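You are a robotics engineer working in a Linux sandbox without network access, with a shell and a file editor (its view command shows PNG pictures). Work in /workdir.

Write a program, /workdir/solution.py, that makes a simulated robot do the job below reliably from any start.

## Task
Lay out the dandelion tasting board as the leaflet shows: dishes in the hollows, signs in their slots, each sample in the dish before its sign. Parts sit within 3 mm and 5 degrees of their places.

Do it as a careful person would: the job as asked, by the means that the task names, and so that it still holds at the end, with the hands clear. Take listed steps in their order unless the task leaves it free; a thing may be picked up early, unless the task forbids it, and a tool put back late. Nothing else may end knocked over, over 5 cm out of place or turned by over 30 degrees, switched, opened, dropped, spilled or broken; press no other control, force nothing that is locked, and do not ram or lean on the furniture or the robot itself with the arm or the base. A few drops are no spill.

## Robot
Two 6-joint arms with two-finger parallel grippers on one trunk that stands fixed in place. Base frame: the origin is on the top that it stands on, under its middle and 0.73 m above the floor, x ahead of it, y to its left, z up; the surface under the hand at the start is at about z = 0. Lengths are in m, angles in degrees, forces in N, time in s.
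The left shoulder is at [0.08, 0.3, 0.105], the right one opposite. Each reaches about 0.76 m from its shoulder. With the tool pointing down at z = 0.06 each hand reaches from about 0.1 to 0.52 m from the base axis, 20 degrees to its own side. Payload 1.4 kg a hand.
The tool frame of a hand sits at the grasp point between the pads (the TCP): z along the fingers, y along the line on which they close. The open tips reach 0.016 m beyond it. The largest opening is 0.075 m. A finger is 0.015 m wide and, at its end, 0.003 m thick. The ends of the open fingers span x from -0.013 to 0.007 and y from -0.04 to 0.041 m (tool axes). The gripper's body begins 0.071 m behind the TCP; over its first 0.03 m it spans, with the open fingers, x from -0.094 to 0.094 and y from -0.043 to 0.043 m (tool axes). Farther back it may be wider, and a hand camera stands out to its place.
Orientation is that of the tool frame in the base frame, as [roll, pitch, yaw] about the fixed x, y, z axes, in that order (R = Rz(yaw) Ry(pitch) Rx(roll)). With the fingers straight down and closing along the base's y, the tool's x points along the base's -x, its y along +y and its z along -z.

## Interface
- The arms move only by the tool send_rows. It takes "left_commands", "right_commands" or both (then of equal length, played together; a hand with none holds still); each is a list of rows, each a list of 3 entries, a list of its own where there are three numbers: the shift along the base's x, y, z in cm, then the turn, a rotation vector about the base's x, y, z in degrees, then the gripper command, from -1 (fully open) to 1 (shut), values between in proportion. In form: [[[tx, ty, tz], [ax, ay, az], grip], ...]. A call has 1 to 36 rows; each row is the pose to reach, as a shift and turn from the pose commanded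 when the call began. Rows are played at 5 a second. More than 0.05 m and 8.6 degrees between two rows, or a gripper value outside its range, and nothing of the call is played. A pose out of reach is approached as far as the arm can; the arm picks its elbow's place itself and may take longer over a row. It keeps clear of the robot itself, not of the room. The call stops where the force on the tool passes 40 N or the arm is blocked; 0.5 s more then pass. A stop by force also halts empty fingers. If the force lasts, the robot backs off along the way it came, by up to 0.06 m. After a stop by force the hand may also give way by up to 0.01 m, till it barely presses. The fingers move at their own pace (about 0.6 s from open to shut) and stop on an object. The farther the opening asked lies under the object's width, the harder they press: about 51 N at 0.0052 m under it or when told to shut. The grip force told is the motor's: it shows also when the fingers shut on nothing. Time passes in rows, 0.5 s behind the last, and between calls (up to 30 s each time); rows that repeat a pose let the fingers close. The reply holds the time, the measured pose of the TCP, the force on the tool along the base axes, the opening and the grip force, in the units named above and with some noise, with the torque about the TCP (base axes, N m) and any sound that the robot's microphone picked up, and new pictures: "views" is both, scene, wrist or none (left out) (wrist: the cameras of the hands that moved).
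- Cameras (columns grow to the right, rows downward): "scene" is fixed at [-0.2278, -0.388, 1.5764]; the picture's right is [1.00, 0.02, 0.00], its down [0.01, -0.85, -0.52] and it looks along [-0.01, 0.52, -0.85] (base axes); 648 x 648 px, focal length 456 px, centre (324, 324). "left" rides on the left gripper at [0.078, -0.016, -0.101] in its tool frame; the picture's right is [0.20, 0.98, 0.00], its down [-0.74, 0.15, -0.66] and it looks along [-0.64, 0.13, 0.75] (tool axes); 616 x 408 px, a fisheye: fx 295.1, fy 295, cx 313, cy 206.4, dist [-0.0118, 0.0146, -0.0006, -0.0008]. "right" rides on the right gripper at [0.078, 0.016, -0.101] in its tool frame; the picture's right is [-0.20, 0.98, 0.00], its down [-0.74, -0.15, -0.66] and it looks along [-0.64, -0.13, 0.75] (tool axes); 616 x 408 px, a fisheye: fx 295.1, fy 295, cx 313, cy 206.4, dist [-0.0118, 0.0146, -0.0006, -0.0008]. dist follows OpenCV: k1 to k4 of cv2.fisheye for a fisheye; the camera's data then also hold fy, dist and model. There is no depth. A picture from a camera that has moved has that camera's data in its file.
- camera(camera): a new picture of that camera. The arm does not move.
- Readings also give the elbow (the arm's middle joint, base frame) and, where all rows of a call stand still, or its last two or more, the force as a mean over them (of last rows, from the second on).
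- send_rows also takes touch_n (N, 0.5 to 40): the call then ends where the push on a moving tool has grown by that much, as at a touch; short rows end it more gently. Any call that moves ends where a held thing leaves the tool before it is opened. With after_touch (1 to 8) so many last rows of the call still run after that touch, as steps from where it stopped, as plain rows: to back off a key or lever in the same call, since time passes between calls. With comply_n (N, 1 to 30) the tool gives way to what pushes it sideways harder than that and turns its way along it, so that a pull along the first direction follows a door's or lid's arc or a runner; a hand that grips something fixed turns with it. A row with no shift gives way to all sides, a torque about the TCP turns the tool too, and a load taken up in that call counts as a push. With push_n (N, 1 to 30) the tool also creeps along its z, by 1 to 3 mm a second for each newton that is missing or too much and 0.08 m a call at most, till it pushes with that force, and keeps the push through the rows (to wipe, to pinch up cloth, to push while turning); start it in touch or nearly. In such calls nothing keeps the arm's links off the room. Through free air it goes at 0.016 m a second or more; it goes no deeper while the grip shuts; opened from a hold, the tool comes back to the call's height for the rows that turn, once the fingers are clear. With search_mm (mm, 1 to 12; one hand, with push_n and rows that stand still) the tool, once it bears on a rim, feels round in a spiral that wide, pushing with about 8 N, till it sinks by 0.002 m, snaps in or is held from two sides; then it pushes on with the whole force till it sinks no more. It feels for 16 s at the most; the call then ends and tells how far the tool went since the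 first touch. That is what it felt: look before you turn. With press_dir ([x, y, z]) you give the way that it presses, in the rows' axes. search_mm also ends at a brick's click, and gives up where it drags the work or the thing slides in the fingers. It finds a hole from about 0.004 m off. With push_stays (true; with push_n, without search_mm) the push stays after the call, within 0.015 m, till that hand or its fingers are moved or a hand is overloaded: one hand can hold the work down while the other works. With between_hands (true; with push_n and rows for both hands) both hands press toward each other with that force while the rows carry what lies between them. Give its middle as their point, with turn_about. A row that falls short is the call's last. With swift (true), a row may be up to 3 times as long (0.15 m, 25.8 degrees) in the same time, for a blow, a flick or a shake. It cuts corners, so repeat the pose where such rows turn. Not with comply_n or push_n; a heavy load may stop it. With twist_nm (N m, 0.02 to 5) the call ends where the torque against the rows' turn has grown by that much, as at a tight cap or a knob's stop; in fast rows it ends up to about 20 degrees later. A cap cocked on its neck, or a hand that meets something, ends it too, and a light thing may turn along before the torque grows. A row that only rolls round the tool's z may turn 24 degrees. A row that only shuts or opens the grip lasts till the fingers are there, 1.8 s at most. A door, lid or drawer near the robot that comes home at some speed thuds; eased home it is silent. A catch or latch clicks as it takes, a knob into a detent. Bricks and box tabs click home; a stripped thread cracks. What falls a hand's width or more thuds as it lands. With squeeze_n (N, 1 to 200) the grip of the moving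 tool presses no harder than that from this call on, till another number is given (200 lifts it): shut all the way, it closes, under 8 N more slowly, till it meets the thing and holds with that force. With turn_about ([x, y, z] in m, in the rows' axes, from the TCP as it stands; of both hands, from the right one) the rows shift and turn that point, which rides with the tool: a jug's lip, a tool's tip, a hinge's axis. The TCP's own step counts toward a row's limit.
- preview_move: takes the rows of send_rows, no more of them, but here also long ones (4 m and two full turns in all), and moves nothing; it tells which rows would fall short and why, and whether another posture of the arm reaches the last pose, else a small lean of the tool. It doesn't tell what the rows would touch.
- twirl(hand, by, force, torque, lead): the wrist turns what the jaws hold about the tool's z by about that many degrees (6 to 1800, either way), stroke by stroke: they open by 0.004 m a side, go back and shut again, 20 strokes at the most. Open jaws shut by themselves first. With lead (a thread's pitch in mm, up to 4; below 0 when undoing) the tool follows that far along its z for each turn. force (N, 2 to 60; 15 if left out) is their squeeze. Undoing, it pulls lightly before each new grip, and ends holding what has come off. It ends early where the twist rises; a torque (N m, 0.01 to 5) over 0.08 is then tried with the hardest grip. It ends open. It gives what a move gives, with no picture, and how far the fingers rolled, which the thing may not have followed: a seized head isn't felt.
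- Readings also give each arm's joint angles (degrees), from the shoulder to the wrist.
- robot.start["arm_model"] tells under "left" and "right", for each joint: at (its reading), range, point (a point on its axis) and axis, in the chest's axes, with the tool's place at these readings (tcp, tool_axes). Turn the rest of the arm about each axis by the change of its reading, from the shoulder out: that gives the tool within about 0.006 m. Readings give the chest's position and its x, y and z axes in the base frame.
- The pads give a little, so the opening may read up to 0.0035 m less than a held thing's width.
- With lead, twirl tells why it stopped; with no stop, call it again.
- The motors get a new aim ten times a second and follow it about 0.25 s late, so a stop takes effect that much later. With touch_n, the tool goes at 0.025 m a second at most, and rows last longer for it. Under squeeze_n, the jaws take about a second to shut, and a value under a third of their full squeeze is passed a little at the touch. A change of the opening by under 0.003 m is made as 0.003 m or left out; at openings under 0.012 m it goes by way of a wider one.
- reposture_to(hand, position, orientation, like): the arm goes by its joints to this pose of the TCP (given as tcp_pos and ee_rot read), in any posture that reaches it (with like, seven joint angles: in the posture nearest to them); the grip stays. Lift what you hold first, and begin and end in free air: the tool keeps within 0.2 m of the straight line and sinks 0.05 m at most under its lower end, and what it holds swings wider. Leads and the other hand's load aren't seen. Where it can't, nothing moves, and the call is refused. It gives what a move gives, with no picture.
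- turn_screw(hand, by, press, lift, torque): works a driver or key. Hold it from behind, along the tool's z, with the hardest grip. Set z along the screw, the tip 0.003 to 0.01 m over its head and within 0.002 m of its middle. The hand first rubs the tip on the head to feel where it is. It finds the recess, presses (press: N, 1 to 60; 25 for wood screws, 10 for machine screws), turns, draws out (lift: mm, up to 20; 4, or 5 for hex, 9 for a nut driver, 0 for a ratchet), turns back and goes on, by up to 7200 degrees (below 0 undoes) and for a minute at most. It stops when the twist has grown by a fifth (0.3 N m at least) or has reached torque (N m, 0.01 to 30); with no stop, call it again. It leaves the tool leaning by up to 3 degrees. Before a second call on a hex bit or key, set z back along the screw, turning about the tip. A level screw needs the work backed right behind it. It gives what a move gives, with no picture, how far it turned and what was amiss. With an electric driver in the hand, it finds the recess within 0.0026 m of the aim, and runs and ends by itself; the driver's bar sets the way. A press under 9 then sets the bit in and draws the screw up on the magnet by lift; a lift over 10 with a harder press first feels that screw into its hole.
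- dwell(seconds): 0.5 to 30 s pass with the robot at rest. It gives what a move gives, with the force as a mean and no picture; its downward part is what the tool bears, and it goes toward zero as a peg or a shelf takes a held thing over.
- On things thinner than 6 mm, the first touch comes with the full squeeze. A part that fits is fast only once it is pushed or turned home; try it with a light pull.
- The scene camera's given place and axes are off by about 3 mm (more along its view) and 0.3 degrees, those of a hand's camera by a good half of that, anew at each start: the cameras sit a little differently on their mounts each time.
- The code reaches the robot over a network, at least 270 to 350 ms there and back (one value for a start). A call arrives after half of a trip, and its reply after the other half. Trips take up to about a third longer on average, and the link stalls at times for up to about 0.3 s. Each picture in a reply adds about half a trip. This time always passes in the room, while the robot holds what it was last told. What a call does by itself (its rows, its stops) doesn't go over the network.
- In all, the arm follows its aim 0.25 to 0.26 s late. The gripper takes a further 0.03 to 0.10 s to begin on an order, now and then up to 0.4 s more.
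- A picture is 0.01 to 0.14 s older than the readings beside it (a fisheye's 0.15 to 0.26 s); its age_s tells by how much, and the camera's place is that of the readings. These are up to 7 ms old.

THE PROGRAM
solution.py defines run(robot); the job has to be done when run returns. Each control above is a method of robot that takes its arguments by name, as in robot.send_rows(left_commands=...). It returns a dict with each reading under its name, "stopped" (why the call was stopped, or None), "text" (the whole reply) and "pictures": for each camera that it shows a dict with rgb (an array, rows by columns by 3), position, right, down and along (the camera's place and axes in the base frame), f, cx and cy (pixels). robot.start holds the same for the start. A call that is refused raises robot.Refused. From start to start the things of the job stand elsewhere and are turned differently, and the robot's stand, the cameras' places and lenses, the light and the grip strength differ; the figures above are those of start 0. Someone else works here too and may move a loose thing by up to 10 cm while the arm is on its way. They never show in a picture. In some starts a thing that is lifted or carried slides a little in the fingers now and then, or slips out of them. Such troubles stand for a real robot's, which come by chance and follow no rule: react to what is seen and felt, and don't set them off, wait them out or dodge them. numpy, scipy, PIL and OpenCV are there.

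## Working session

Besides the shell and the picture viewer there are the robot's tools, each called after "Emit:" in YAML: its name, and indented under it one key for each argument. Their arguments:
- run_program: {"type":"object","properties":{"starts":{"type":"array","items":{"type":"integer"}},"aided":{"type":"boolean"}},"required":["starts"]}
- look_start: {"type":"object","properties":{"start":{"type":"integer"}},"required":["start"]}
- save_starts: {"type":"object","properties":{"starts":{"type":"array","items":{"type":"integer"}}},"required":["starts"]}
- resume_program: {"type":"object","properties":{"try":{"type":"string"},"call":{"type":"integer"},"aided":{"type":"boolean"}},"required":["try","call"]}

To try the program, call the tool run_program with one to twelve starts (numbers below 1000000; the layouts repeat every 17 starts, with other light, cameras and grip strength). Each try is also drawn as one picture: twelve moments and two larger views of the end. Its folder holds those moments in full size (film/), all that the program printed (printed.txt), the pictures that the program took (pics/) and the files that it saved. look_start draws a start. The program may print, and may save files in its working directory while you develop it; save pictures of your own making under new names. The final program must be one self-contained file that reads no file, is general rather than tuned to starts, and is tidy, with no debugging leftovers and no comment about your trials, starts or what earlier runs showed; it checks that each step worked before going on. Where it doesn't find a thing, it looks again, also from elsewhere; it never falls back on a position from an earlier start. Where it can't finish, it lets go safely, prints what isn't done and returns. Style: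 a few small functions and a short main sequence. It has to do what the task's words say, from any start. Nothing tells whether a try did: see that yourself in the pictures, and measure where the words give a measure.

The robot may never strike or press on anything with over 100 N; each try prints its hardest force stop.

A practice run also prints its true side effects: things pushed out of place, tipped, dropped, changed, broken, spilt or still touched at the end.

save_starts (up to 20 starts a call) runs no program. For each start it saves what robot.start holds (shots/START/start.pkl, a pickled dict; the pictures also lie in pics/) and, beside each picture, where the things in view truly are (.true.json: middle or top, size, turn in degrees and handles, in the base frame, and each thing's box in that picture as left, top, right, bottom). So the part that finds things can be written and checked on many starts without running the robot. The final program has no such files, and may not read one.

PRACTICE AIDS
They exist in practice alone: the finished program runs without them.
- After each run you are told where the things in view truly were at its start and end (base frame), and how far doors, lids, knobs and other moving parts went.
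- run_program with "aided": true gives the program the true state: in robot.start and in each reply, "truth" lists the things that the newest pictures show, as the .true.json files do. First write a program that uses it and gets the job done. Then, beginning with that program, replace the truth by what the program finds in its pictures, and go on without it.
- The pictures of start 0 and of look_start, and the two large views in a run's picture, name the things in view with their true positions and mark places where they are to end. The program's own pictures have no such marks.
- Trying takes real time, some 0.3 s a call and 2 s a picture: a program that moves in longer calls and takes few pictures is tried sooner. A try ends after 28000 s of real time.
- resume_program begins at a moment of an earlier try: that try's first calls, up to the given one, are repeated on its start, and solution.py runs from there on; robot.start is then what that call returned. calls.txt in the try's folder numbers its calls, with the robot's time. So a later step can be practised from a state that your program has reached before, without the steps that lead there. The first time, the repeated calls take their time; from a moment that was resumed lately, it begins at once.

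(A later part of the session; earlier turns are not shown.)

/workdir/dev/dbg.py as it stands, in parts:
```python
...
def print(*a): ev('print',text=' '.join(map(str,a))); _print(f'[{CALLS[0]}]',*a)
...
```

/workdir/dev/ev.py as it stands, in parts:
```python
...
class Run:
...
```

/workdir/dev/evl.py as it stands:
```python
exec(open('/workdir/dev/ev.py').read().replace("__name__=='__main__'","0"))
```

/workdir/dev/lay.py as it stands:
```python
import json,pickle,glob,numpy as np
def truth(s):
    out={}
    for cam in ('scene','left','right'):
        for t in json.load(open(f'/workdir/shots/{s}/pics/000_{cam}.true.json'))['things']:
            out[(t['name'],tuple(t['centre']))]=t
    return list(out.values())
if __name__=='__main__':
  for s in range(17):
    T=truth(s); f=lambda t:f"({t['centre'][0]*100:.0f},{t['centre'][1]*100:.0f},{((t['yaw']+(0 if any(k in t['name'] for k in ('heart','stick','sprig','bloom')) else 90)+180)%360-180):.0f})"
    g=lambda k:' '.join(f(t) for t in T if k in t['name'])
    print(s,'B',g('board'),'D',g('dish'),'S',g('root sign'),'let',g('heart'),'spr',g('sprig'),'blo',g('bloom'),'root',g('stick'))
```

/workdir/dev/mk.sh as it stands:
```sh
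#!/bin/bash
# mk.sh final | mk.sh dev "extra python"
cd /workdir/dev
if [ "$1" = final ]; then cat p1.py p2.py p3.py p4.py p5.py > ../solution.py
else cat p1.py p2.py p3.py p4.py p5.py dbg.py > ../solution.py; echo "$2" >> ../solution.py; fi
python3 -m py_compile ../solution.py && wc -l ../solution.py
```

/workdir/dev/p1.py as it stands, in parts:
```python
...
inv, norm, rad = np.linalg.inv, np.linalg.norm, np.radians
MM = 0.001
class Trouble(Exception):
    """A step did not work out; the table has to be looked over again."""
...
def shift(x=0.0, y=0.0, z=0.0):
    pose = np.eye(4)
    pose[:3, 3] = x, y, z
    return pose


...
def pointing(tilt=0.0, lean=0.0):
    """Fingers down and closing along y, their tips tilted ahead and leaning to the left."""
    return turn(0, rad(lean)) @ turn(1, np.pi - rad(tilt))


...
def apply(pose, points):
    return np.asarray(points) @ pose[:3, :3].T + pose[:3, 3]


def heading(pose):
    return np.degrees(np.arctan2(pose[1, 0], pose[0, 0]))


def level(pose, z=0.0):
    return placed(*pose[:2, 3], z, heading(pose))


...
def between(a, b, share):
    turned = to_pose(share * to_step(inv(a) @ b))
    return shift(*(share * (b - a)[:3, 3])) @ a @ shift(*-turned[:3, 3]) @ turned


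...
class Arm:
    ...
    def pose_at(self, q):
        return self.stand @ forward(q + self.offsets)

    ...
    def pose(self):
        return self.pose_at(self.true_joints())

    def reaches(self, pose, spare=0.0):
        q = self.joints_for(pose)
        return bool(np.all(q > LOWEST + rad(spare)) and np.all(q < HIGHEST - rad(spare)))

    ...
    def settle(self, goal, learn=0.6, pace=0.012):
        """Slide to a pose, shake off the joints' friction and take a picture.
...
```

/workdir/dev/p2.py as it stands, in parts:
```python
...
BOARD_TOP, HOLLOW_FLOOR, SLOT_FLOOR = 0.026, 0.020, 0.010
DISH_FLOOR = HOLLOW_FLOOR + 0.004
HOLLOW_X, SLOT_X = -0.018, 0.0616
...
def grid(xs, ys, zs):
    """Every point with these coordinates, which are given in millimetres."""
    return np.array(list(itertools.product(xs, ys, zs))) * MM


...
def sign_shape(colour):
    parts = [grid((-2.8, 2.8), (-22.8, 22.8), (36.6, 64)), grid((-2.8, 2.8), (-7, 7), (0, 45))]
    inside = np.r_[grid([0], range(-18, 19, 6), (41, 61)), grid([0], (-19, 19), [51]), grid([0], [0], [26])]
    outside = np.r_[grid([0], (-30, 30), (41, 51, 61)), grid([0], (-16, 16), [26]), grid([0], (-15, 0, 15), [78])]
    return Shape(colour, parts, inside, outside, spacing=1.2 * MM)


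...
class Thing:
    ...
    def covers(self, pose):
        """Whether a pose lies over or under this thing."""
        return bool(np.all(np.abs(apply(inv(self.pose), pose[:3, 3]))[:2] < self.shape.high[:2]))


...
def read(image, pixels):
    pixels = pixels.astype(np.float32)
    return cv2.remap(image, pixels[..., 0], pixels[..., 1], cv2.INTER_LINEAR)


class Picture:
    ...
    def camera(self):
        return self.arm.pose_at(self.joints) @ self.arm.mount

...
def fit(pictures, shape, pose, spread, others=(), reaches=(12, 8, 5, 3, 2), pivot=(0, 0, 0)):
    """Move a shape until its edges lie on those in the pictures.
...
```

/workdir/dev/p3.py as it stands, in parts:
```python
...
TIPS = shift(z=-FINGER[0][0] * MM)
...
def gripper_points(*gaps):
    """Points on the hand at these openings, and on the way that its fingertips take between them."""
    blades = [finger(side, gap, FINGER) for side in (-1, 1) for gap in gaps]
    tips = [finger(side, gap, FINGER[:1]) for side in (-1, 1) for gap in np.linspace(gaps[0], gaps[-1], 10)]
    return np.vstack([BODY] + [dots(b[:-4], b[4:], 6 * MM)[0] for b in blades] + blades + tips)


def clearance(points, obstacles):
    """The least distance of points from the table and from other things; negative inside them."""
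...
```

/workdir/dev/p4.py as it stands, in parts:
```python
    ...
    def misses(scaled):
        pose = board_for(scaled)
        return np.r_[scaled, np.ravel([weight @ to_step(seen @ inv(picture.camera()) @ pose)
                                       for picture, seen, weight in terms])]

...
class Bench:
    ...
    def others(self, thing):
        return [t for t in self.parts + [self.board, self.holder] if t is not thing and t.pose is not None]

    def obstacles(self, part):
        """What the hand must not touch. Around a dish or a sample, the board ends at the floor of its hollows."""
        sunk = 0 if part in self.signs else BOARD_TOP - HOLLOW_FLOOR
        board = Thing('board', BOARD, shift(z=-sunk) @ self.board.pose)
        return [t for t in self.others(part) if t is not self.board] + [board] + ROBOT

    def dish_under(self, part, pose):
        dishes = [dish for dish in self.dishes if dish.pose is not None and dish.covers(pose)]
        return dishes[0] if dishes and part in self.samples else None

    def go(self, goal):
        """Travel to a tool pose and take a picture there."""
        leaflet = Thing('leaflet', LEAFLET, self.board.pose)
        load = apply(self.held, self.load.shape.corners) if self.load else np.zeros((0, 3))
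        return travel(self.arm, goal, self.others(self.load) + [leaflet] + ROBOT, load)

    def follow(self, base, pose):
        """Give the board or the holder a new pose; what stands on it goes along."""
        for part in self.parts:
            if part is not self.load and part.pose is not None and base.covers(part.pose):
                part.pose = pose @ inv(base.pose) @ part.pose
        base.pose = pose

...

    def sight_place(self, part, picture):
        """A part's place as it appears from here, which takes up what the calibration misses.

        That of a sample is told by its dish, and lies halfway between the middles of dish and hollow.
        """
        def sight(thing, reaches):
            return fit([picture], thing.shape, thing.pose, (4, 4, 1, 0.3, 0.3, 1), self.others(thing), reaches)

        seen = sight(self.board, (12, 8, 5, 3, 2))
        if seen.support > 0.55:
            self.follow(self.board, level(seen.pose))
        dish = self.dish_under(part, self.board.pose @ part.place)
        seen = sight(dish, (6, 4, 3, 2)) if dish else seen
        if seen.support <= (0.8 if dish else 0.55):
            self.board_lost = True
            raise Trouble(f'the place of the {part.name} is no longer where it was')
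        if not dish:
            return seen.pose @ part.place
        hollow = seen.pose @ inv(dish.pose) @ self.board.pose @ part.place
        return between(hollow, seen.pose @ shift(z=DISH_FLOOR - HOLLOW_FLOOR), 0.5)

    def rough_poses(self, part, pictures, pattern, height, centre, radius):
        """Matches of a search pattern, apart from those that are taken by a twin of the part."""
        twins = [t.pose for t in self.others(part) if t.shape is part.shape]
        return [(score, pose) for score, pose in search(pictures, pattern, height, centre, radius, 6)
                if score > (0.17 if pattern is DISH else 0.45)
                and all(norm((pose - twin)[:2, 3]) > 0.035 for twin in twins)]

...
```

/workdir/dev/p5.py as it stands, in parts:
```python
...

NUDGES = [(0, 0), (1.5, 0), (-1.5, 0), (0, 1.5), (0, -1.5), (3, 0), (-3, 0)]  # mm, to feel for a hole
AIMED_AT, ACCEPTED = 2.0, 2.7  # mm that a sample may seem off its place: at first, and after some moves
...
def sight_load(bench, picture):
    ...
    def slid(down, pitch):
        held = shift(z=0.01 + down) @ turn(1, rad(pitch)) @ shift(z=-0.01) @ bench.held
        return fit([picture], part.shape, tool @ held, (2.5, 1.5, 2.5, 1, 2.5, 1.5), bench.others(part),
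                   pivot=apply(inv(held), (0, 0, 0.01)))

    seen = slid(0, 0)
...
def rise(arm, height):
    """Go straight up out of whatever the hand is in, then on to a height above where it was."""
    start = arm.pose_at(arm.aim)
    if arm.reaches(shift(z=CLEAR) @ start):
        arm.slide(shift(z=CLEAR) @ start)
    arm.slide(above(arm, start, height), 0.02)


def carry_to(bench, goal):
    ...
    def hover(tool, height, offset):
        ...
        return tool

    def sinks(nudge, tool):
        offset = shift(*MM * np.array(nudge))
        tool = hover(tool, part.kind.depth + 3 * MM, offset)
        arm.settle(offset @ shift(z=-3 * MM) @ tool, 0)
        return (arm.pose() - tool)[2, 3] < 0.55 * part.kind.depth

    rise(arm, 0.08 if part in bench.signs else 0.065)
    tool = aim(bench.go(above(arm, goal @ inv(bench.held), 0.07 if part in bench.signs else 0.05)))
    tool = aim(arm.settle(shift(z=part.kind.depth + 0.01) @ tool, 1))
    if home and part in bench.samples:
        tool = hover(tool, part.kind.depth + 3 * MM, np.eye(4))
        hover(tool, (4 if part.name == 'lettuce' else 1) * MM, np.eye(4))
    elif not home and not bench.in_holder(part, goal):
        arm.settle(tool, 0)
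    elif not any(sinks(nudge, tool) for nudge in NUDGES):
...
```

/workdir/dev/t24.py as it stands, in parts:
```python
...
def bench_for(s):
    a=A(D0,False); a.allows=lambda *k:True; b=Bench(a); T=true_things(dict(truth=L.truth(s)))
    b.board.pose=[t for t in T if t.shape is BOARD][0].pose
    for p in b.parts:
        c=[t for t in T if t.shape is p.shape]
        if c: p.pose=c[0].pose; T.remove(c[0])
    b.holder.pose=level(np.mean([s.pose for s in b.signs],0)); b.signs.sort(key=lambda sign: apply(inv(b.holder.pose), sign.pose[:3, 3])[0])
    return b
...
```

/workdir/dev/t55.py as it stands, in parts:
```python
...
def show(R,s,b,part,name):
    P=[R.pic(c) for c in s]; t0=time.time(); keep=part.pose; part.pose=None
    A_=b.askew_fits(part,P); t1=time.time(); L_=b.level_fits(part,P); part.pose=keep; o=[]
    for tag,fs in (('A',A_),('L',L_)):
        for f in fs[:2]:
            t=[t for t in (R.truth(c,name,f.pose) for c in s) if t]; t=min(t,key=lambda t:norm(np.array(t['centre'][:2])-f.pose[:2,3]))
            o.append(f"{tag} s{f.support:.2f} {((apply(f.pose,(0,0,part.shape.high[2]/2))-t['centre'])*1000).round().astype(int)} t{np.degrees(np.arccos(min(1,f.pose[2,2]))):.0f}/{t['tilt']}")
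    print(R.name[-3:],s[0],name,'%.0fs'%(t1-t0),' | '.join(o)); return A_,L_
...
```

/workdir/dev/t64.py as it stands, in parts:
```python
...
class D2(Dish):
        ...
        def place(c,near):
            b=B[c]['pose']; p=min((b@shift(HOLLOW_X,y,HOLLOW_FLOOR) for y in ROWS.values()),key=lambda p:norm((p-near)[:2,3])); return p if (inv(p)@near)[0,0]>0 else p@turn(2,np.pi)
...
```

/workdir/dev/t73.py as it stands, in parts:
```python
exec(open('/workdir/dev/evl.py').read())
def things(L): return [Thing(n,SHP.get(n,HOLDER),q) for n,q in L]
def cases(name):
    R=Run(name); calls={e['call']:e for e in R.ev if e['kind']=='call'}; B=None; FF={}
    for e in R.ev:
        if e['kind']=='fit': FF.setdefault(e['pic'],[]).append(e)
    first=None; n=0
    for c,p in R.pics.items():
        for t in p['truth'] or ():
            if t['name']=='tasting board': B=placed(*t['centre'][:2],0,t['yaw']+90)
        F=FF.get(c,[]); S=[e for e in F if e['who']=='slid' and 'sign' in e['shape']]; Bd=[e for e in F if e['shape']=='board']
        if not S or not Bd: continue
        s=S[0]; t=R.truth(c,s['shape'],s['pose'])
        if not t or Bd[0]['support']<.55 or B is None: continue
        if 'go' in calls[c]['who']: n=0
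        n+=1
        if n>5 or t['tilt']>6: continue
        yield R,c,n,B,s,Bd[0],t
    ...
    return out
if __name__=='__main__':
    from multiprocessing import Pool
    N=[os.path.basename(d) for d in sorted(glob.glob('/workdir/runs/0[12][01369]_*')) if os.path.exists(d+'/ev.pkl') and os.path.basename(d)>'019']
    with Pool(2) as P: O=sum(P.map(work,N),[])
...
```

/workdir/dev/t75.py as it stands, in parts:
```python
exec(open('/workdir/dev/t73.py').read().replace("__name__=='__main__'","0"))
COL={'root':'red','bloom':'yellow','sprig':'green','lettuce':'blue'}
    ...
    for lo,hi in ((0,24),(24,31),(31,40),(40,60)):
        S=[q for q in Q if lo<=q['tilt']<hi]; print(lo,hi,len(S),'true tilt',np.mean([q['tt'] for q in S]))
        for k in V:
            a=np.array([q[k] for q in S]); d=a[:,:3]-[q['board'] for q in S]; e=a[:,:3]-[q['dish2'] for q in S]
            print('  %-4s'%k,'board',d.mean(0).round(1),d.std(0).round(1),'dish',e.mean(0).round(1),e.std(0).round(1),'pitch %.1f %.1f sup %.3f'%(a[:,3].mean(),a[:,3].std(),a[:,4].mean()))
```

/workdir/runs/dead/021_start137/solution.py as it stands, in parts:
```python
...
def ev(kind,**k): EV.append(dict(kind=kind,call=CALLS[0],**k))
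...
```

```bash
cd /workdir/dev; python3 - <<'E'
s=open('p2.py').read()
s=s.replace("parts = [grid((-2.8, 2.8), (-22.8, 22.8), (36.6, 64)), grid((-2.8, 2.8), (-7, 7), (0, 45))]","parts = [grid((-2.2, 2.2), (-22.8, 22.8), (36.5, 64)), grid((-2.2, 2.2), (-7, 7), (0, 45))]")
open('p2.py','w').write(s)
s=open('t73.py').read().replace("if n>5 or t['tilt']>6: continue","if LIM and (n>5 or t['tilt']>6): continue").replace("def things","LIM=True\ndef things")
open('t73.py','w').write(s)
E
cat > t76.py <<'E'
exec(open('/workdir/dev/t73.py').read().replace("__name__=='__main__'","0"))
LIM=False
V={'cur':(2.5,1.5,2.5,1,2.5,1.5),'p6':(2.5,1.5,2.5,1,6,1.5),'p15':(2.5,1.5,2.5,1,15,1.5),'t1':(1,1.5,1,1,15,1.5),'t.5':(.5,1.5,.5,1,15,1.5)}
def work(name):
    out=[]
    for R,c,n,B,s,b,t in cases(name):
        if n==1: continue
        try: p=R.pic(c)
        except Exception: continue
        tool=R.a.pose_at(p.joints); tilt=np.degrees(np.arccos(-tool[2,2]))
        Rb=B[:3,:3].T; o=dict(run=name,c=c,tt=t['tilt'],tilt=tilt)
        for k in V:
            f=fit([p],SHP[s['shape']],s['start'],V[k],things(s['others']),**s['kw'])
            o[k]=np.r_[Rb@(apply(f.pose,(0,0,.032))-t['centre'])*1000,np.degrees(np.arcsin((inv(B)@f.pose)[0,2])),f.support]
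        out.append(o)
    return out
if __name__=='__main__':
    from multiprocessing import Pool
    N=[os.path.basename(d) for d in sorted(glob.glob('/workdir/runs/0[12][01369]_*')) if os.path.exists(d+'/ev.pkl') and os.path.basename(d)>'019']
    with Pool(2) as P: Q=sum(P.map(work,N),[])
    pickle.dump(Q,open('t76.pkl','wb'))
    for lo,hi in ((0,24),(24,40),(40,60)):
        S=[q for q in Q if lo<=q['tilt']<hi and q['tt']<=3]; print(lo,hi,len(S),'true tilt',np.mean([q['tt'] for q in S]))
        for k in V:
            a=np.array([q[k] for q in S]); print('  %-4s'%k,'pitch %.1f %.1f sup %.3f'%(a[:,3].mean(),a[:,3].std(),a[:,4].mean()))
    for q in Q:
        if q['tt']>4: print(q['run'],q['c'],'T%.0f'%q['tilt'],'true',q['tt'],' | '.join('%5.1f x%.1f s%.2f'%(q[k][3],q[k][0],q[k][4]) for k in V))
E
time OMP_NUM_THREADS=1 python3 t76.py
```

```text
0 24 389 true tilt 1.0359897172236503
  cur  pitch 0.9 1.4 sup 0.984
  p6   pitch 0.5 1.4 sup 0.986
  p15  pitch 0.5 1.5 sup 0.986
  t1   pitch 1.1 1.4 sup 0.983
  t.5  pitch 1.2 1.4 sup 0.979
24 40 75 true tilt 2.013333333333333
  cur  pitch 1.1 1.6 sup 0.978
  p6   pitch 0.6 1.8 sup 0.979
  p15  pitch 0.5 1.8 sup 0.979
  t1   pitch 0.6 1.7 sup 0.980
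  t.5  pitch 0.8 1.9 sup 0.966
40 60 54 true tilt 1.6481481481481481
  cur  pitch 0.9 1.2 sup 0.977
  p6   pitch 0.4 1.9 sup 0.980
  p15  pitch 0.1 1.9 sup 0.980
  t1   pitch 0.9 2.8 sup 0.977
  t.5  pitch 0.8 3.0 sup 0.976
020_start131 231 T47 true 15   3.6 x10.4 s0.93 |  10.9 x8.1 s0.98 |  15.6 x7.0 s0.99 |  10.3 x9.8 s0.96 |   3.7 x13.1 s0.91
020_start131 232 T51 true 12   0.0 x10.7 s0.97 |   4.8 x9.3 s0.96 |   7.7 x8.3 s0.97 |   5.1 x10.5 s0.96 |   0.0 x12.9 s0.94
020_start131 233 T51 true 12   0.6 x11.2 s0.97 |   6.6 x9.4 s0.96 |  10.5 x8.3 s0.95 |   6.7 x10.6 s0.96 |   0.5 x13.4 s0.95
023_start160 167 T49 true 10   3.5 x3.0 s0.99 |   6.8 x2.4 s1.00 |   8.5 x2.1 s1.00 |  10.2 x2.2 s1.00 |  10.0 x2.7 s1.00
023_start160 168 T50 true 9   3.6 x1.9 s0.95 |   5.7 x2.0 s1.00 |   7.1 x1.7 s1.00 |   8.9 x1.9 s1.00 |   9.0 x2.4 s1.00
023_start160 170 T49 true 13   4.1 x3.6 s1.00 |   9.7 x2.4 s1.00 |  12.0 x1.8 s1.00 |  13.1 x2.0 s1.00 |  12.2 x3.0 s1.00
023_start160 171 T52 true 11   1.5 x3.0 s1.00 |   7.0 x1.8 s0.99 |   8.7 x1.4 s1.00 |  10.2 x2.0 s1.00 |   9.9 x2.8 s0.91
023_start160 173 T49 true 12   4.3 x3.4 s0.99 |   9.6 x2.5 s1.00 |  12.1 x1.8 s1.00 |  12.6 x2.0 s1.00 |  11.6 x2.9 s0.99
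023_start160 174 T51 true 10   1.8 x3.6 s1.00 |   6.7 x2.7 s1.00 |   8.9 x2.1 s1.00 |  10.0 x2.4 s1.00 |   9.4 x3.1 s1.00
023_start160 175 T51 true 10   2.2 x3.3 s1.00 |   7.2 x2.4 s1.00 |   9.3 x1.9 s1.00 |  10.3 x2.2 s1.00 |   9.9 x2.9 s1.00
023_start160 176 T51 true 10   1.8 x3.0 s0.99 |   6.8 x2.1 s0.99 |   9.1 x1.6 s0.99 |  10.1 x1.8 s0.99 |   9.5 x2.6 s0.99
026_start194 462 T49 true 14   4.5 x4.8 s1.00 |   9.9 x3.6 s1.00 |  12.6 x2.8 s1.00 |  13.2 x3.9 s1.00 |  10.8 x6.0 s0.99
026_start194 463 T51 true 12   3.6 x4.6 s0.97 |   8.7 x3.4 s1.00 |  10.9 x2.9 s1.00 |  11.8 x3.8 s1.00 |   9.6 x5.9 s0.99
026_start194 464 T53 true 9   0.3 x5.7 s1.00 |   5.5 x4.5 s1.00 |   8.0 x3.7 s1.00 |   8.8 x4.7 s1.00 |   6.6 x6.7 s0.99
026_start194 465 T51 true 12   2.9 x4.8 s1.00 |   8.7 x3.3 s1.00 |  11.0 x2.7 s1.00 |  11.8 x3.6 s1.00 |   9.7 x5.7 s0.99
026_start197 314 T49 true 12   3.7 x4.0 s0.99 |   8.6 x2.9 s0.99 |  10.8 x2.4 s0.99 |  11.9 x3.1 s0.99 |  10.2 x4.7 s0.99
026_start197 315 T51 true 10   1.7 x4.3 s0.97 |   6.6 x3.3 s0.98 |   9.0 x2.7 s0.98 |   9.7 x3.4 s0.97 |   7.7 x5.1 s0.96
026_start197 316 T51 true 9   2.6 x4.0 s0.92 |   5.9 x3.6 s0.97 |   7.9 x3.2 s0.97 |   8.9 x3.9 s0.97 |   7.1 x5.4 s0.95
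026_start197 318 T49 true 20   4.8 x7.0 s0.94 |  13.5 x4.5 s0.99 |  19.3 x3.1 s0.99 |  18.4 x4.4 s0.99 |  11.0 x8.8 s0.92
026_start197 319 T52 true 17   1.6 x7.4 s0.87 |  10.4 x4.7 s0.89 |  16.0 x3.5 s0.90 |  15.0 x4.9 s0.88 |   8.5 x8.8 s0.80
026_start197 320 T52 true 17   1.6 x7.8 s0.86 |  11.6 x4.6 s0.91 |  16.7 x3.4 s0.93 |  15.4 x4.9 s0.94 |  10.3 x8.1 s0.85
026_start199 221 T42 true 6   3.5 x3.0 s0.98 |   2.7 x2.9 s0.99 |   2.5 x2.9 s0.99 |   2.2 x2.7 s0.99 |   1.9 x2.6 s0.99
026_start199 222 T43 true 5   3.4 x3.7 s0.97 |   2.9 x3.7 s0.99 |   2.8 x3.6 s0.99 |   2.0 x3.1 s0.99 |   1.5 x2.8 s0.99
026_start199 223 T43 true 5   3.0 x3.9 s0.97 |   2.4 x3.8 s0.98 |   2.2 x3.8 s0.98 |   1.6 x3.3 s0.99 |   1.3 x3.1 s0.99
026_start199 225 T43 true 10   6.4 x3.3 s1.00 |   7.0 x3.4 s0.99 |   7.1 x3.4 s0.99 |   6.6 x3.3 s0.99 |   6.5 x3.2 s1.00
026_start199 226 T45 true 7   4.0 x3.2 s0.99 |   4.3 x3.3 s1.00 |   4.6 x3.3 s0.99 |   4.2 x3.2 s0.99 |   4.1 x3.1 s0.99
026_start199 227 T45 true 7   3.9 x3.9 s1.00 |   4.2 x3.9 s1.00 |   4.3 x3.9 s1.00 |   4.1 x3.7 s1.00 |   3.9 x3.7 s1.00
026_start199 229 T43 true 17   7.1 x5.0 s1.00 |  10.6 x4.5 s0.99 |  13.4 x4.3 s0.99 |  13.3 x4.3 s0.98 |  13.2 x4.4 s0.98
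026_start199 230 T48 true 12   4.0 x4.7 s0.94 |   7.9 x4.3 s0.98 |  12.9 x2.6 s0.90 |  12.8 x2.6 s0.90 |  12.4 x2.8 s0.90
026_start199 231 T52 true 8  -0.9 x5.7 s0.92 |   5.0 x4.7 s1.00 |   7.7 x4.0 s0.99 |   7.2 x4.0 s0.99 |   6.8 x4.0 s1.00
026_start199 232 T48 true 12   2.3 x6.0 s0.99 |   7.3 x5.1 s1.00 |  10.0 x4.4 s1.00 |   9.9 x4.4 s1.00 |   9.7 x4.4 s0.99
029_start216 164 T41 true 6   3.1 x4.4 s1.00 |   2.3 x4.1 s1.00 |   2.2 x4.1 s1.00 |   1.3 x3.5 s1.00 |   0.8 x3.2 s1.00
029_start216 165 T41 true 6   2.7 x3.4 s0.99 |   1.7 x3.0 s0.98 |   1.4 x2.9 s0.98 |   1.4 x2.9 s0.98 |   1.3 x2.9 s0.98
029_start216 168 T41 true 12   7.4 x3.9 s0.98 |   8.4 x3.9 s0.96 |  11.1 x3.5 s0.98 |   9.5 x3.1 s0.97 |  10.5 x2.5 s0.96
029_start216 169 T46 true 7   3.2 x4.3 s0.99 |   4.0 x4.4 s0.99 |   4.3 x4.5 s0.99 |   3.5 x4.0 s0.99 |   3.1 x3.9 s0.99
029_start216 171 T41 true 19   7.1 x6.4 s0.99 |  13.4 x5.2 s0.99 |  17.5 x4.1 s1.00 |  17.8 x3.5 s1.00 |  18.8 x2.9 s1.00
029_start216 172 T47 true 13   1.6 x6.5 s0.95 |   8.6 x5.1 s0.99 |  12.4 x3.9 s0.98 |  12.7 x3.5 s0.98 |  13.3 x3.1 s0.98
029_start216 173 T47 true 13   1.4 x6.0 s0.94 |   8.1 x4.7 s1.00 |  11.9 x3.5 s1.00 |  12.2 x3.2 s1.00 |  13.2 x2.7 s0.97
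029_start216 174 T47 true 13   1.4 x6.0 s0.94 |   8.2 x4.6 s1.00 |  12.2 x3.4 s0.99 |  12.6 x2.8 s1.00 |  13.6 x2.3 s0.99
029_start233 179 T46 true 9   4.1 x5.4 s0.99 |   7.7 x4.7 s0.99 |   9.7 x4.4 s0.99 |  11.0 x5.1 s0.98 |  10.3 x6.1 s0.98
029_start233 180 T47 true 7   2.5 x5.9 s0.99 |   5.7 x5.4 s1.00 |   7.6 x5.0 s1.00 |   9.0 x5.8 s0.99 |   8.3 x6.8 s0.99
029_start233 181 T47 true 7   3.0 x5.7 s1.00 |   6.2 x5.3 s0.99 |   8.0 x4.9 s0.99 |   9.3 x5.6 s1.00 |   8.5 x6.7 s0.98
029_start233 183 T46 true 14   5.0 x7.4 s1.00 |  10.5 x6.3 s1.00 |  13.2 x5.6 s1.00 |  13.6 x6.6 s1.00 |  12.1 x8.1 s1.00
029_start233 184 T48 true 12   3.8 x7.6 s0.91 |   8.4 x6.8 s0.99 |  11.2 x6.1 s1.00 |  11.2 x7.3 s0.99 |   9.6 x8.7 s0.96
029_start233 186 T46 true 16   5.1 x7.2 s0.93 |  12.0 x5.6 s1.00 |  15.2 x4.6 s1.00 |  14.6 x6.0 s0.99 |  12.3 x7.8 s0.96
029_start233 187 T49 true 13   3.2 x7.0 s0.90 |   8.9 x5.9 s0.99 |  11.8 x5.0 s1.00 |  11.7 x6.5 s0.95 |   9.8 x8.1 s0.88
029_start233 188 T51 true 10   1.2 x8.5 s0.89 |   7.0 x7.3 s0.99 |  10.1 x6.2 s0.99 |   9.6 x7.6 s0.99 |   6.8 x9.5 s0.94
029_start233 189 T49 true 13   4.5 x6.5 s0.91 |   9.3 x5.8 s1.00 |  12.6 x4.7 s1.00 |  11.3 x6.7 s0.96 |   9.3 x8.4 s0.88
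029_start233 191 T46 true 22   4.3 x12.1 s0.84 |  15.5 x8.6 s0.96 |  23.0 x6.7 s0.99 |  19.9 x8.5 s0.94 |   9.4 x13.1 s0.86
029_start233 192 T52 true 17  -1.4 x12.5 s0.77 |  10.7 x9.0 s0.93 |  18.3 x7.1 s0.98 |  15.2 x8.4 s0.95 |   6.8 x11.6 s0.91
029_start233 326 T41 true 5   3.7 x4.0 s0.96 |   2.2 x3.9 s0.98 |   1.8 x3.8 s0.98 |   1.1 x3.3 s0.98 |   0.5 x3.0 s0.98
029_start233 336 T41 true 5   3.5 x3.7 s0.96 |   2.1 x3.6 s0.98 |   1.8 x3.5 s0.98 |   1.0 x3.0 s0.98 |   0.5 x2.7 s0.98
029_start233 340 T41 true 5   5.8 x2.7 s0.95 |   2.2 x3.6 s0.96 |   1.8 x3.5 s0.96 |   1.0 x3.0 s0.96 |   0.4 x2.7 s0.96
029_start233 373 T44 true 9   4.0 x2.9 s0.96 |   4.5 x3.0 s0.95 |   4.5 x3.0 s0.96 |   3.7 x2.4 s0.94 |   3.0 x2.1 s0.93
029_start233 374 T44 true 10   4.9 x2.7 s0.96 |   5.7 x2.9 s0.96 |   5.8 x2.9 s0.95 |   4.9 x2.3 s0.94 |   7.0 x1.0 s0.93
029_start233 375 T45 true 8   3.2 x3.3 s0.95 |   3.8 x3.3 s0.95 |   4.1 x3.4 s0.96 |   3.3 x2.7 s0.94 |   2.5 x2.3 s0.93
029_start233 376 T44 true 9   4.6 x3.0 s0.96 |   5.1 x3.1 s0.96 |   5.4 x3.2 s0.96 |   4.8 x2.5 s0.96 |   4.0 x2.2 s0.94
029_start233 377 T44 true 9   4.6 x3.1 s0.96 |   5.6 x3.3 s0.96 |   5.8 x3.3 s0.96 |   5.2 x2.6 s0.95 |   4.4 x2.2 s0.93
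029_start233 379 T44 true 17   8.2 x4.2 s0.96 |  11.6 x4.7 s0.99 |  12.6 x4.7 s0.98 |  11.3 x4.1 s0.97 |  10.5 x3.8 s0.96
029_start233 380 T48 true 13   3.4 x4.1 s0.84 |   7.9 x4.9 s0.95 |  12.0 x3.9 s0.95 |  13.7 x2.0 s0.94 |  12.1 x1.7 s0.90
029_start233 382 T44 true 23   4.7 x7.2 s0.86 |  15.2 x4.7 s0.98 |  20.5 x3.4 s0.97 |  19.4 x3.1 s0.96 |  19.2 x2.8 s0.94
029_start233 383 T48 true 18   0.9 x7.6 s0.78 |  10.9 x5.7 s0.92 |  16.6 x4.9 s0.92 |  13.7 x4.3 s0.89 |  11.9 x4.3 s0.88
029_start233 384 T49 true 17  -0.7 x7.6 s0.89 |   9.3 x5.6 s0.93 |  14.9 x4.7 s0.94 |   9.6 x4.6 s0.91 |   8.5 x4.4 s0.91
029_start233 385 T48 true 18   0.9 x7.2 s0.88 |   9.9 x5.6 s0.92 |  16.2 x4.7 s0.90 |  12.5 x4.4 s0.86 |  11.6 x4.4 s0.85
real	1m1.636s
user	1m42.605s
sys	0m0.665s
```

```bash
cd /workdir/dev; cat > t77.py <<'E'
exec(open('/workdir/dev/t24.py').read().replace("__name__=='__main__'","0"))
b=bench_for(12)
for d in b.dishes: d.pose=b.board.pose@d.place
for s in b.signs:
    o=[]
    for tilt in (38,43,48,52,56,60,65,70):
        tool=b.board.pose@s.place@shift(.001,0,.047)@pointing(tilt)@TIPS
        o.append('%d:%.0f%s'%(tilt,1000*clearance(apply(tool,gripper_points(.046)),b.obstacles(s)),'' if b.arm.reaches(tool) else 'X'))
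    print(s.name,*o)
E
python3 t77.py
```

```text
root sign 38:19 43:18 48:14 52:6 56:5 60:1 65:-11 70:-4
lettuce sign 38:19 43:18 48:14 52:6 56:5 60:1 65:-11 70:-4
bloom sign 38:19 43:18 48:14 52:6 56:5 60:1 65:-11 70:-4
sprig sign 38:19 43:18 48:14 52:6 56:5 60:1 65:-11 70:-4
```

```bash
cd /workdir/dev; python3 lg.py 029_start233 244 282; python3 - <<'E'
exec(open('/workdir/dev/evl.py').read())
R=Run('029_start233')
for e in R.ev:
    if e['kind']=='fit' and e['shape']=='board' and 200<e['pic']<313 and e['support']>0: print(e['pic'],e['who'],'%.2f'%e['support'],e['count'],(e['start'][:3,3]*1000).round(1),round(heading(e['start']),1),(e['pose'][:3,3]*1000).round(1),round(heading(e['pose']),1))
R.show([266,312],sc=1.5,crop=(0,0,616,260),n=2)
E
```

```text
244 find/go op74.9 <0.98 e[ 5 18 3] y70 t90/90> PRINT Trying again: no grasp takes the bloom sign to its place
245 let_go/rise op74.9
246 find/go op74.9 <0.99 e[ 5 18 3] y48 t90/90> PRINT Trying again: no grasp takes the bloom sign to its place
247 let_go/rise op74.9
248 find/go op74.9 <0.99 e[ 6 18 3] y86 t90/90> PRINT Trying again: no grasp takes the bloom sign to its place
249 let_go/rise op74.9
250 find/go op74.9 <0.96 e[ 6 18 3] y90 t90/90> LAY sprig sign
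251 find/go op74.9 <0.27 e[-24 34 -1] y4 t6/0>
252 allows/grip op54.0
253 allowed/allows
254 allowed/allows
255 take_hold/go op54.0
256 take_hold/go op54.0 <0.96 e[ 8 16 2] y0 t6/4>
257 move/take_hold op54.0 miss[ 0.2 -0.6 0.5] z100 <0.96 e[ 9 14 3] y-0 t6/4>
258 move/take_hold op54.0 miss[-0.1 0.9 -2. ] z68 <0.94 e[ 4 16 3] y0 t6/2>
259 move/take_hold op54.0 miss[-0.5 0.1 0.8] z68 <0.85 e[ 8 17 2] y-1 t6/2>
260 move/take_hold op54.0 miss[ 0.1 0.8 -1.1] z67 <0.88 e[ 7 17 2] y-0 t6/2>
261 take_hold/grip op45.4 g42
262 take_hold/look op45.4 g41
263 carry_to/rise op45.4 g41
264 carry_to/rise op45.4 g41
265 carry_to/go op45.4 g41
266 carry_to/go op45.4 g41 <0.70 e[ 1 15 2] y-1 t5/0> PRINT Trying again: the place of the sprig sign is no longer where
267 carry_to/rise op45.4 g41
268 carry_to/rise op45.4 g41
269 carry_to/go op45.4 g41
270 carry_to/go op45.4 g41 <0.77 e[ 5 16 3] y-1 t7/2>
271 put_back/carry_to op45.4 g41 miss[-0.3 0.6 0.6] z92 <0.97 e[ 6 16 3] y-1 t7/1>
272 sinks/hover op45.4 g41 miss[ 0. -0.3 -0. ] z85 <0.95 e[ 6 14 2] y-1 t9/2>
273 <genexpr>/sinks op45.4 g41 miss[ 1.2 0. 16.2] z63
274 sinks/hover op45.4 g41 miss[ 0.7 -0.8 2.2] z85 <0.94 e[ 7 15 4] y-1 t9/2>
275 sinks/hover op45.4 g41 miss[ 0.1 -0.1 0.1] z85 <0.96 e[ 6 14 4] y-1 t9/2>
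276 <genexpr>/sinks op45.4 g41 F4 miss[ 1.2 0.5 15.4] z63
277 sinks/hover op45.4 g41 miss[ 0.8 1.2 -3. ] z85 <0.94 e[ 6 16 4] y-0 t9/4>
278 sinks/hover op45.4 g41 miss[-0.4 -0.7 3. ] z85 <0.96 e[ 6 16 3] y-1 t7/1>
279 <genexpr>/sinks op45.0 g41 miss[1.4 0.5 8.8] z63
280 let_go/grip op51.1
281 let_go/rise op51.1 F4
282 let_go/rise op51.1

225 <genexpr> 0.69 55 [375.6 241.1   0. ] 0.0 [385.9 239.5   0.3] -0.9
226 <genexpr> 0.85 226 [375.6 241.1   0. ] 0.0 [385.4 243.9   0.7] -1.0
227 <genexpr> 0.70 256 [375.6 241.1   0. ] 0.0 [385.8 239.5   0.1] -0.8
228 <genexpr> 0.62 196 [375.6 241.1   0. ] 0.0 [386.  240.1   0.1] -0.5
229 <genexpr> 0.73 263 [375.6 241.1   0. ] 0.0 [386.1 238.7  -0.6] -0.6
230 <genexpr> 0.64 227 [375.6 241.1   0. ] 0.0 [387.7 237.3  -0.1] -0.5
231 <genexpr> 1.00 29 [375.6 241.1   0. ] 0.0 [384.7 238.   -0. ] -0.6
232 <genexpr> 0.92 209 [375.6 241.1   0. ] 0.0 [387.7 238.1  -0.3] -0.7
233 <genexpr> 0.78 260 [375.6 241.1   0. ] 0.0 [388.  239.2   0.3] -0.8
234 <genexpr> 0.84 152 [375.6 241.1   0. ] 0.0 [387.8 239.9   0.5] -0.8
266 sight 0.40 36 [386.1 238.7   0. ] -0.6 [379.7 240.1   0.6] -0.8
284 <genexpr> 0.65 52 [376.1 238.7   0. ] 0.0 [385.8 239.8   0.3] -0.9
285 <genexpr> 0.79 210 [376.1 238.7   0. ] 0.0 [385.4 243.4   0.8] -1.1
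286 <genexpr> 0.67 247 [376.1 238.7   0. ] 0.0 [385.1 240.1  -0.2] -0.8
287 <genexpr> 0.62 194 [376.1 238.7   0. ] 0.0 [384.8 238.5   0.6] -1.0
288 <genexpr> 0.71 255 [376.1 238.7   0. ] 0.0 [386.4 238.4   0.2] -0.5
289 <genexpr> 0.57 202 [376.1 238.7   0. ] 0.0 [388.4 239.5  -0.2] -0.0
290 <genexpr> 0.96 27 [376.1 238.7   0. ] 0.0 [384.5 238.1   0.1] -0.6
291 <genexpr> 0.91 205 [376.1 238.7   0. ] 0.0 [387.5 237.8  -0.4] -0.6
292 <genexpr> 0.76 252 [376.1 238.7   0. ] 0.0 [387.8 238.6   0.6] -0.5
293 <genexpr> 0.81 147 [376.1 238.7   0. ] 0.0 [387.5 239.9   0.4] -0.8
312 sight 1.00 80 [386.4 238.4   0. ] -0.5 [391.1 240.3   1.1] -0.7
```

View /workdir/dev/m.png

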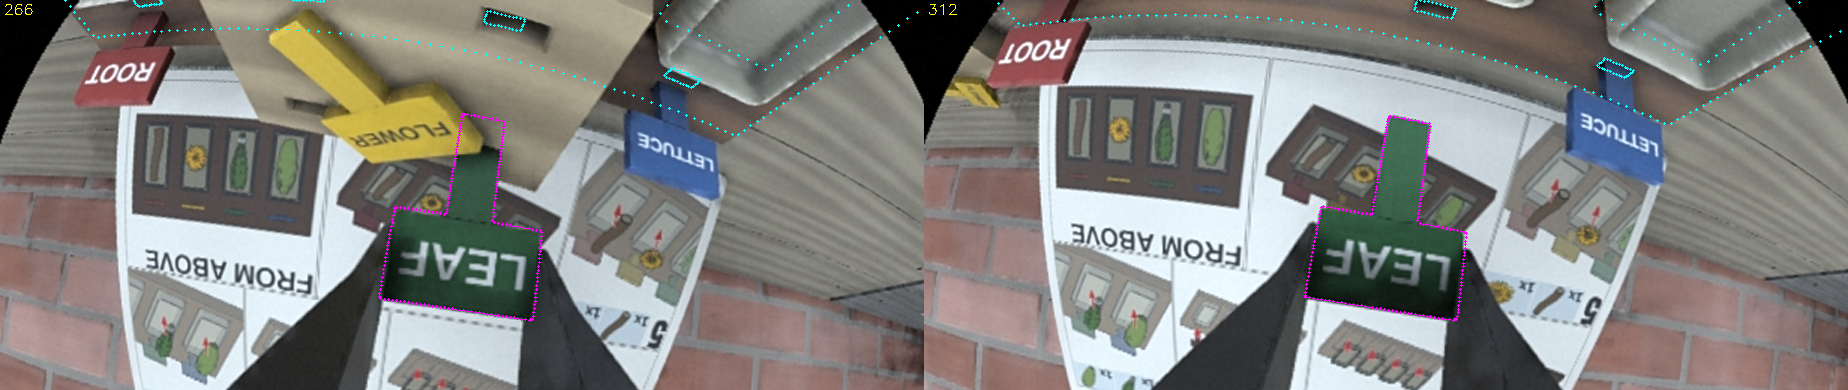

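```bash
cd /workdir/dev; python3 - <<'E'
s=open('p4.py').read()
old=s[s.index("    def dish_under(self, part, pose):"):s.index("    def go(self, goal):")]
new='''    def dish_at(self, pose):
        return next((dish for dish in self.dishes if dish.pose is not None and dish.covers(pose)), None)

    def dish_under(self, part, pose):
        return self.dish_at(pose) if part in self.samples else None

'''
s=s.replace(old,new)
old=s[s.index("    def sight_place(self, part, picture):"):s.index("    def rough_poses(")]
new='''    def sight_place(self, part, picture):
        """A part's place as it appears from here, which takes up what the calibration misses.

        That of a sample is told by its dish, and lies halfway between the middles of dish and hollow.
        A slot is told by its dish too if the camera looks so flatly that the dish hides it.
        """
        def sight(thing, reaches):
            return fit([picture], thing.shape, thing.pose, (4, 4, 1, 0.3, 0.3, 1), self.others(thing), reaches)

        board = sight(self.board, (12, 8, 5, 3, 2))
        if board.support > 0.55:
            self.follow(self.board, level(board.pose))
        hidden = part in self.signs and picture.camera()[2, 2] > -0.2
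        dish = self.dish_at(self.board.pose @ shift(HOLLOW_X, part.place[1, 3]))
        seen = sight(dish, (6, 4, 3, 2)) if dish and (hidden or part in self.samples) else None
        if seen and seen.support > 0.8:
            place = seen.pose @ inv(dish.pose) @ self.board.pose @ part.place
            return place if hidden else between(place, seen.pose @ shift(z=DISH_FLOOR - HOLLOW_FLOOR), 0.5)
        if board.support > 0.55 and (hidden or not seen):
            return board.pose @ part.place
        self.board_lost = True
        raise Trouble(f'the place of the {part.name} is no longer where it was')

'''
s=s.replace(old,new)
open('p4.py','w').write(s)
s=open('p5.py').read()
s=s.replace("NUDGES = [(0, 0), (1.5, 0), (-1.5, 0), (0, 1.5), (0, -1.5), (3, 0), (-3, 0)]  # mm, to feel for a hole",
"NUDGES = [(0, 0), (1.5, 0), (-1.5, 0), (0, 1.5), (0, -1.5), (3, 0), (-3, 0), (4.5, 0), (-4.5, 0)]  # mm, to find a hole")
s=s.replace('''        return fit([picture], part.shape, tool @ held, (2.5, 1.5, 2.5, 1, 2.5, 1.5), bench.others(part),
                   pivot=apply(inv(held), (0, 0, 0.01)))
''','''        spread = (2.5, 1.5, 2.5, 1, 12 if part in bench.signs else 2.5, 1.5)
        return fit([picture], part.shape, tool @ held, spread, bench.others(part), pivot=apply(inv(held), (0, 0, 0.01)))
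''')
old=s[s.index("    def sinks(nudge, tool):"):s.index("    rise(arm, 0.08 if part")]
new='''    def sinks(nudge, tool):
        """A sign is first lowered halfway, for a firm push beside its slot would twist it in the fingers."""
        offset = shift(*MM * np.array(nudge))
        tool = hover(tool, part.kind.depth + 3 * MM, offset)
        for height in (8 * MM, -3 * MM) if part in bench.signs else (-3 * MM,):
            arm.settle(offset @ shift(z=height) @ tool, 0)
            if (arm.pose() - tool)[2, 3] > max(height + 4 * MM, 0.55 * part.kind.depth):
                return False
        return True

'''
s=s.replace(old,new)
open('p5.py','w').write(s)
E
awk 'length>120' p?.py; ./mk.sh dev "ONLY=lambda b,p: p not in b.samples"
```

```text
1536 ../solution.py
```

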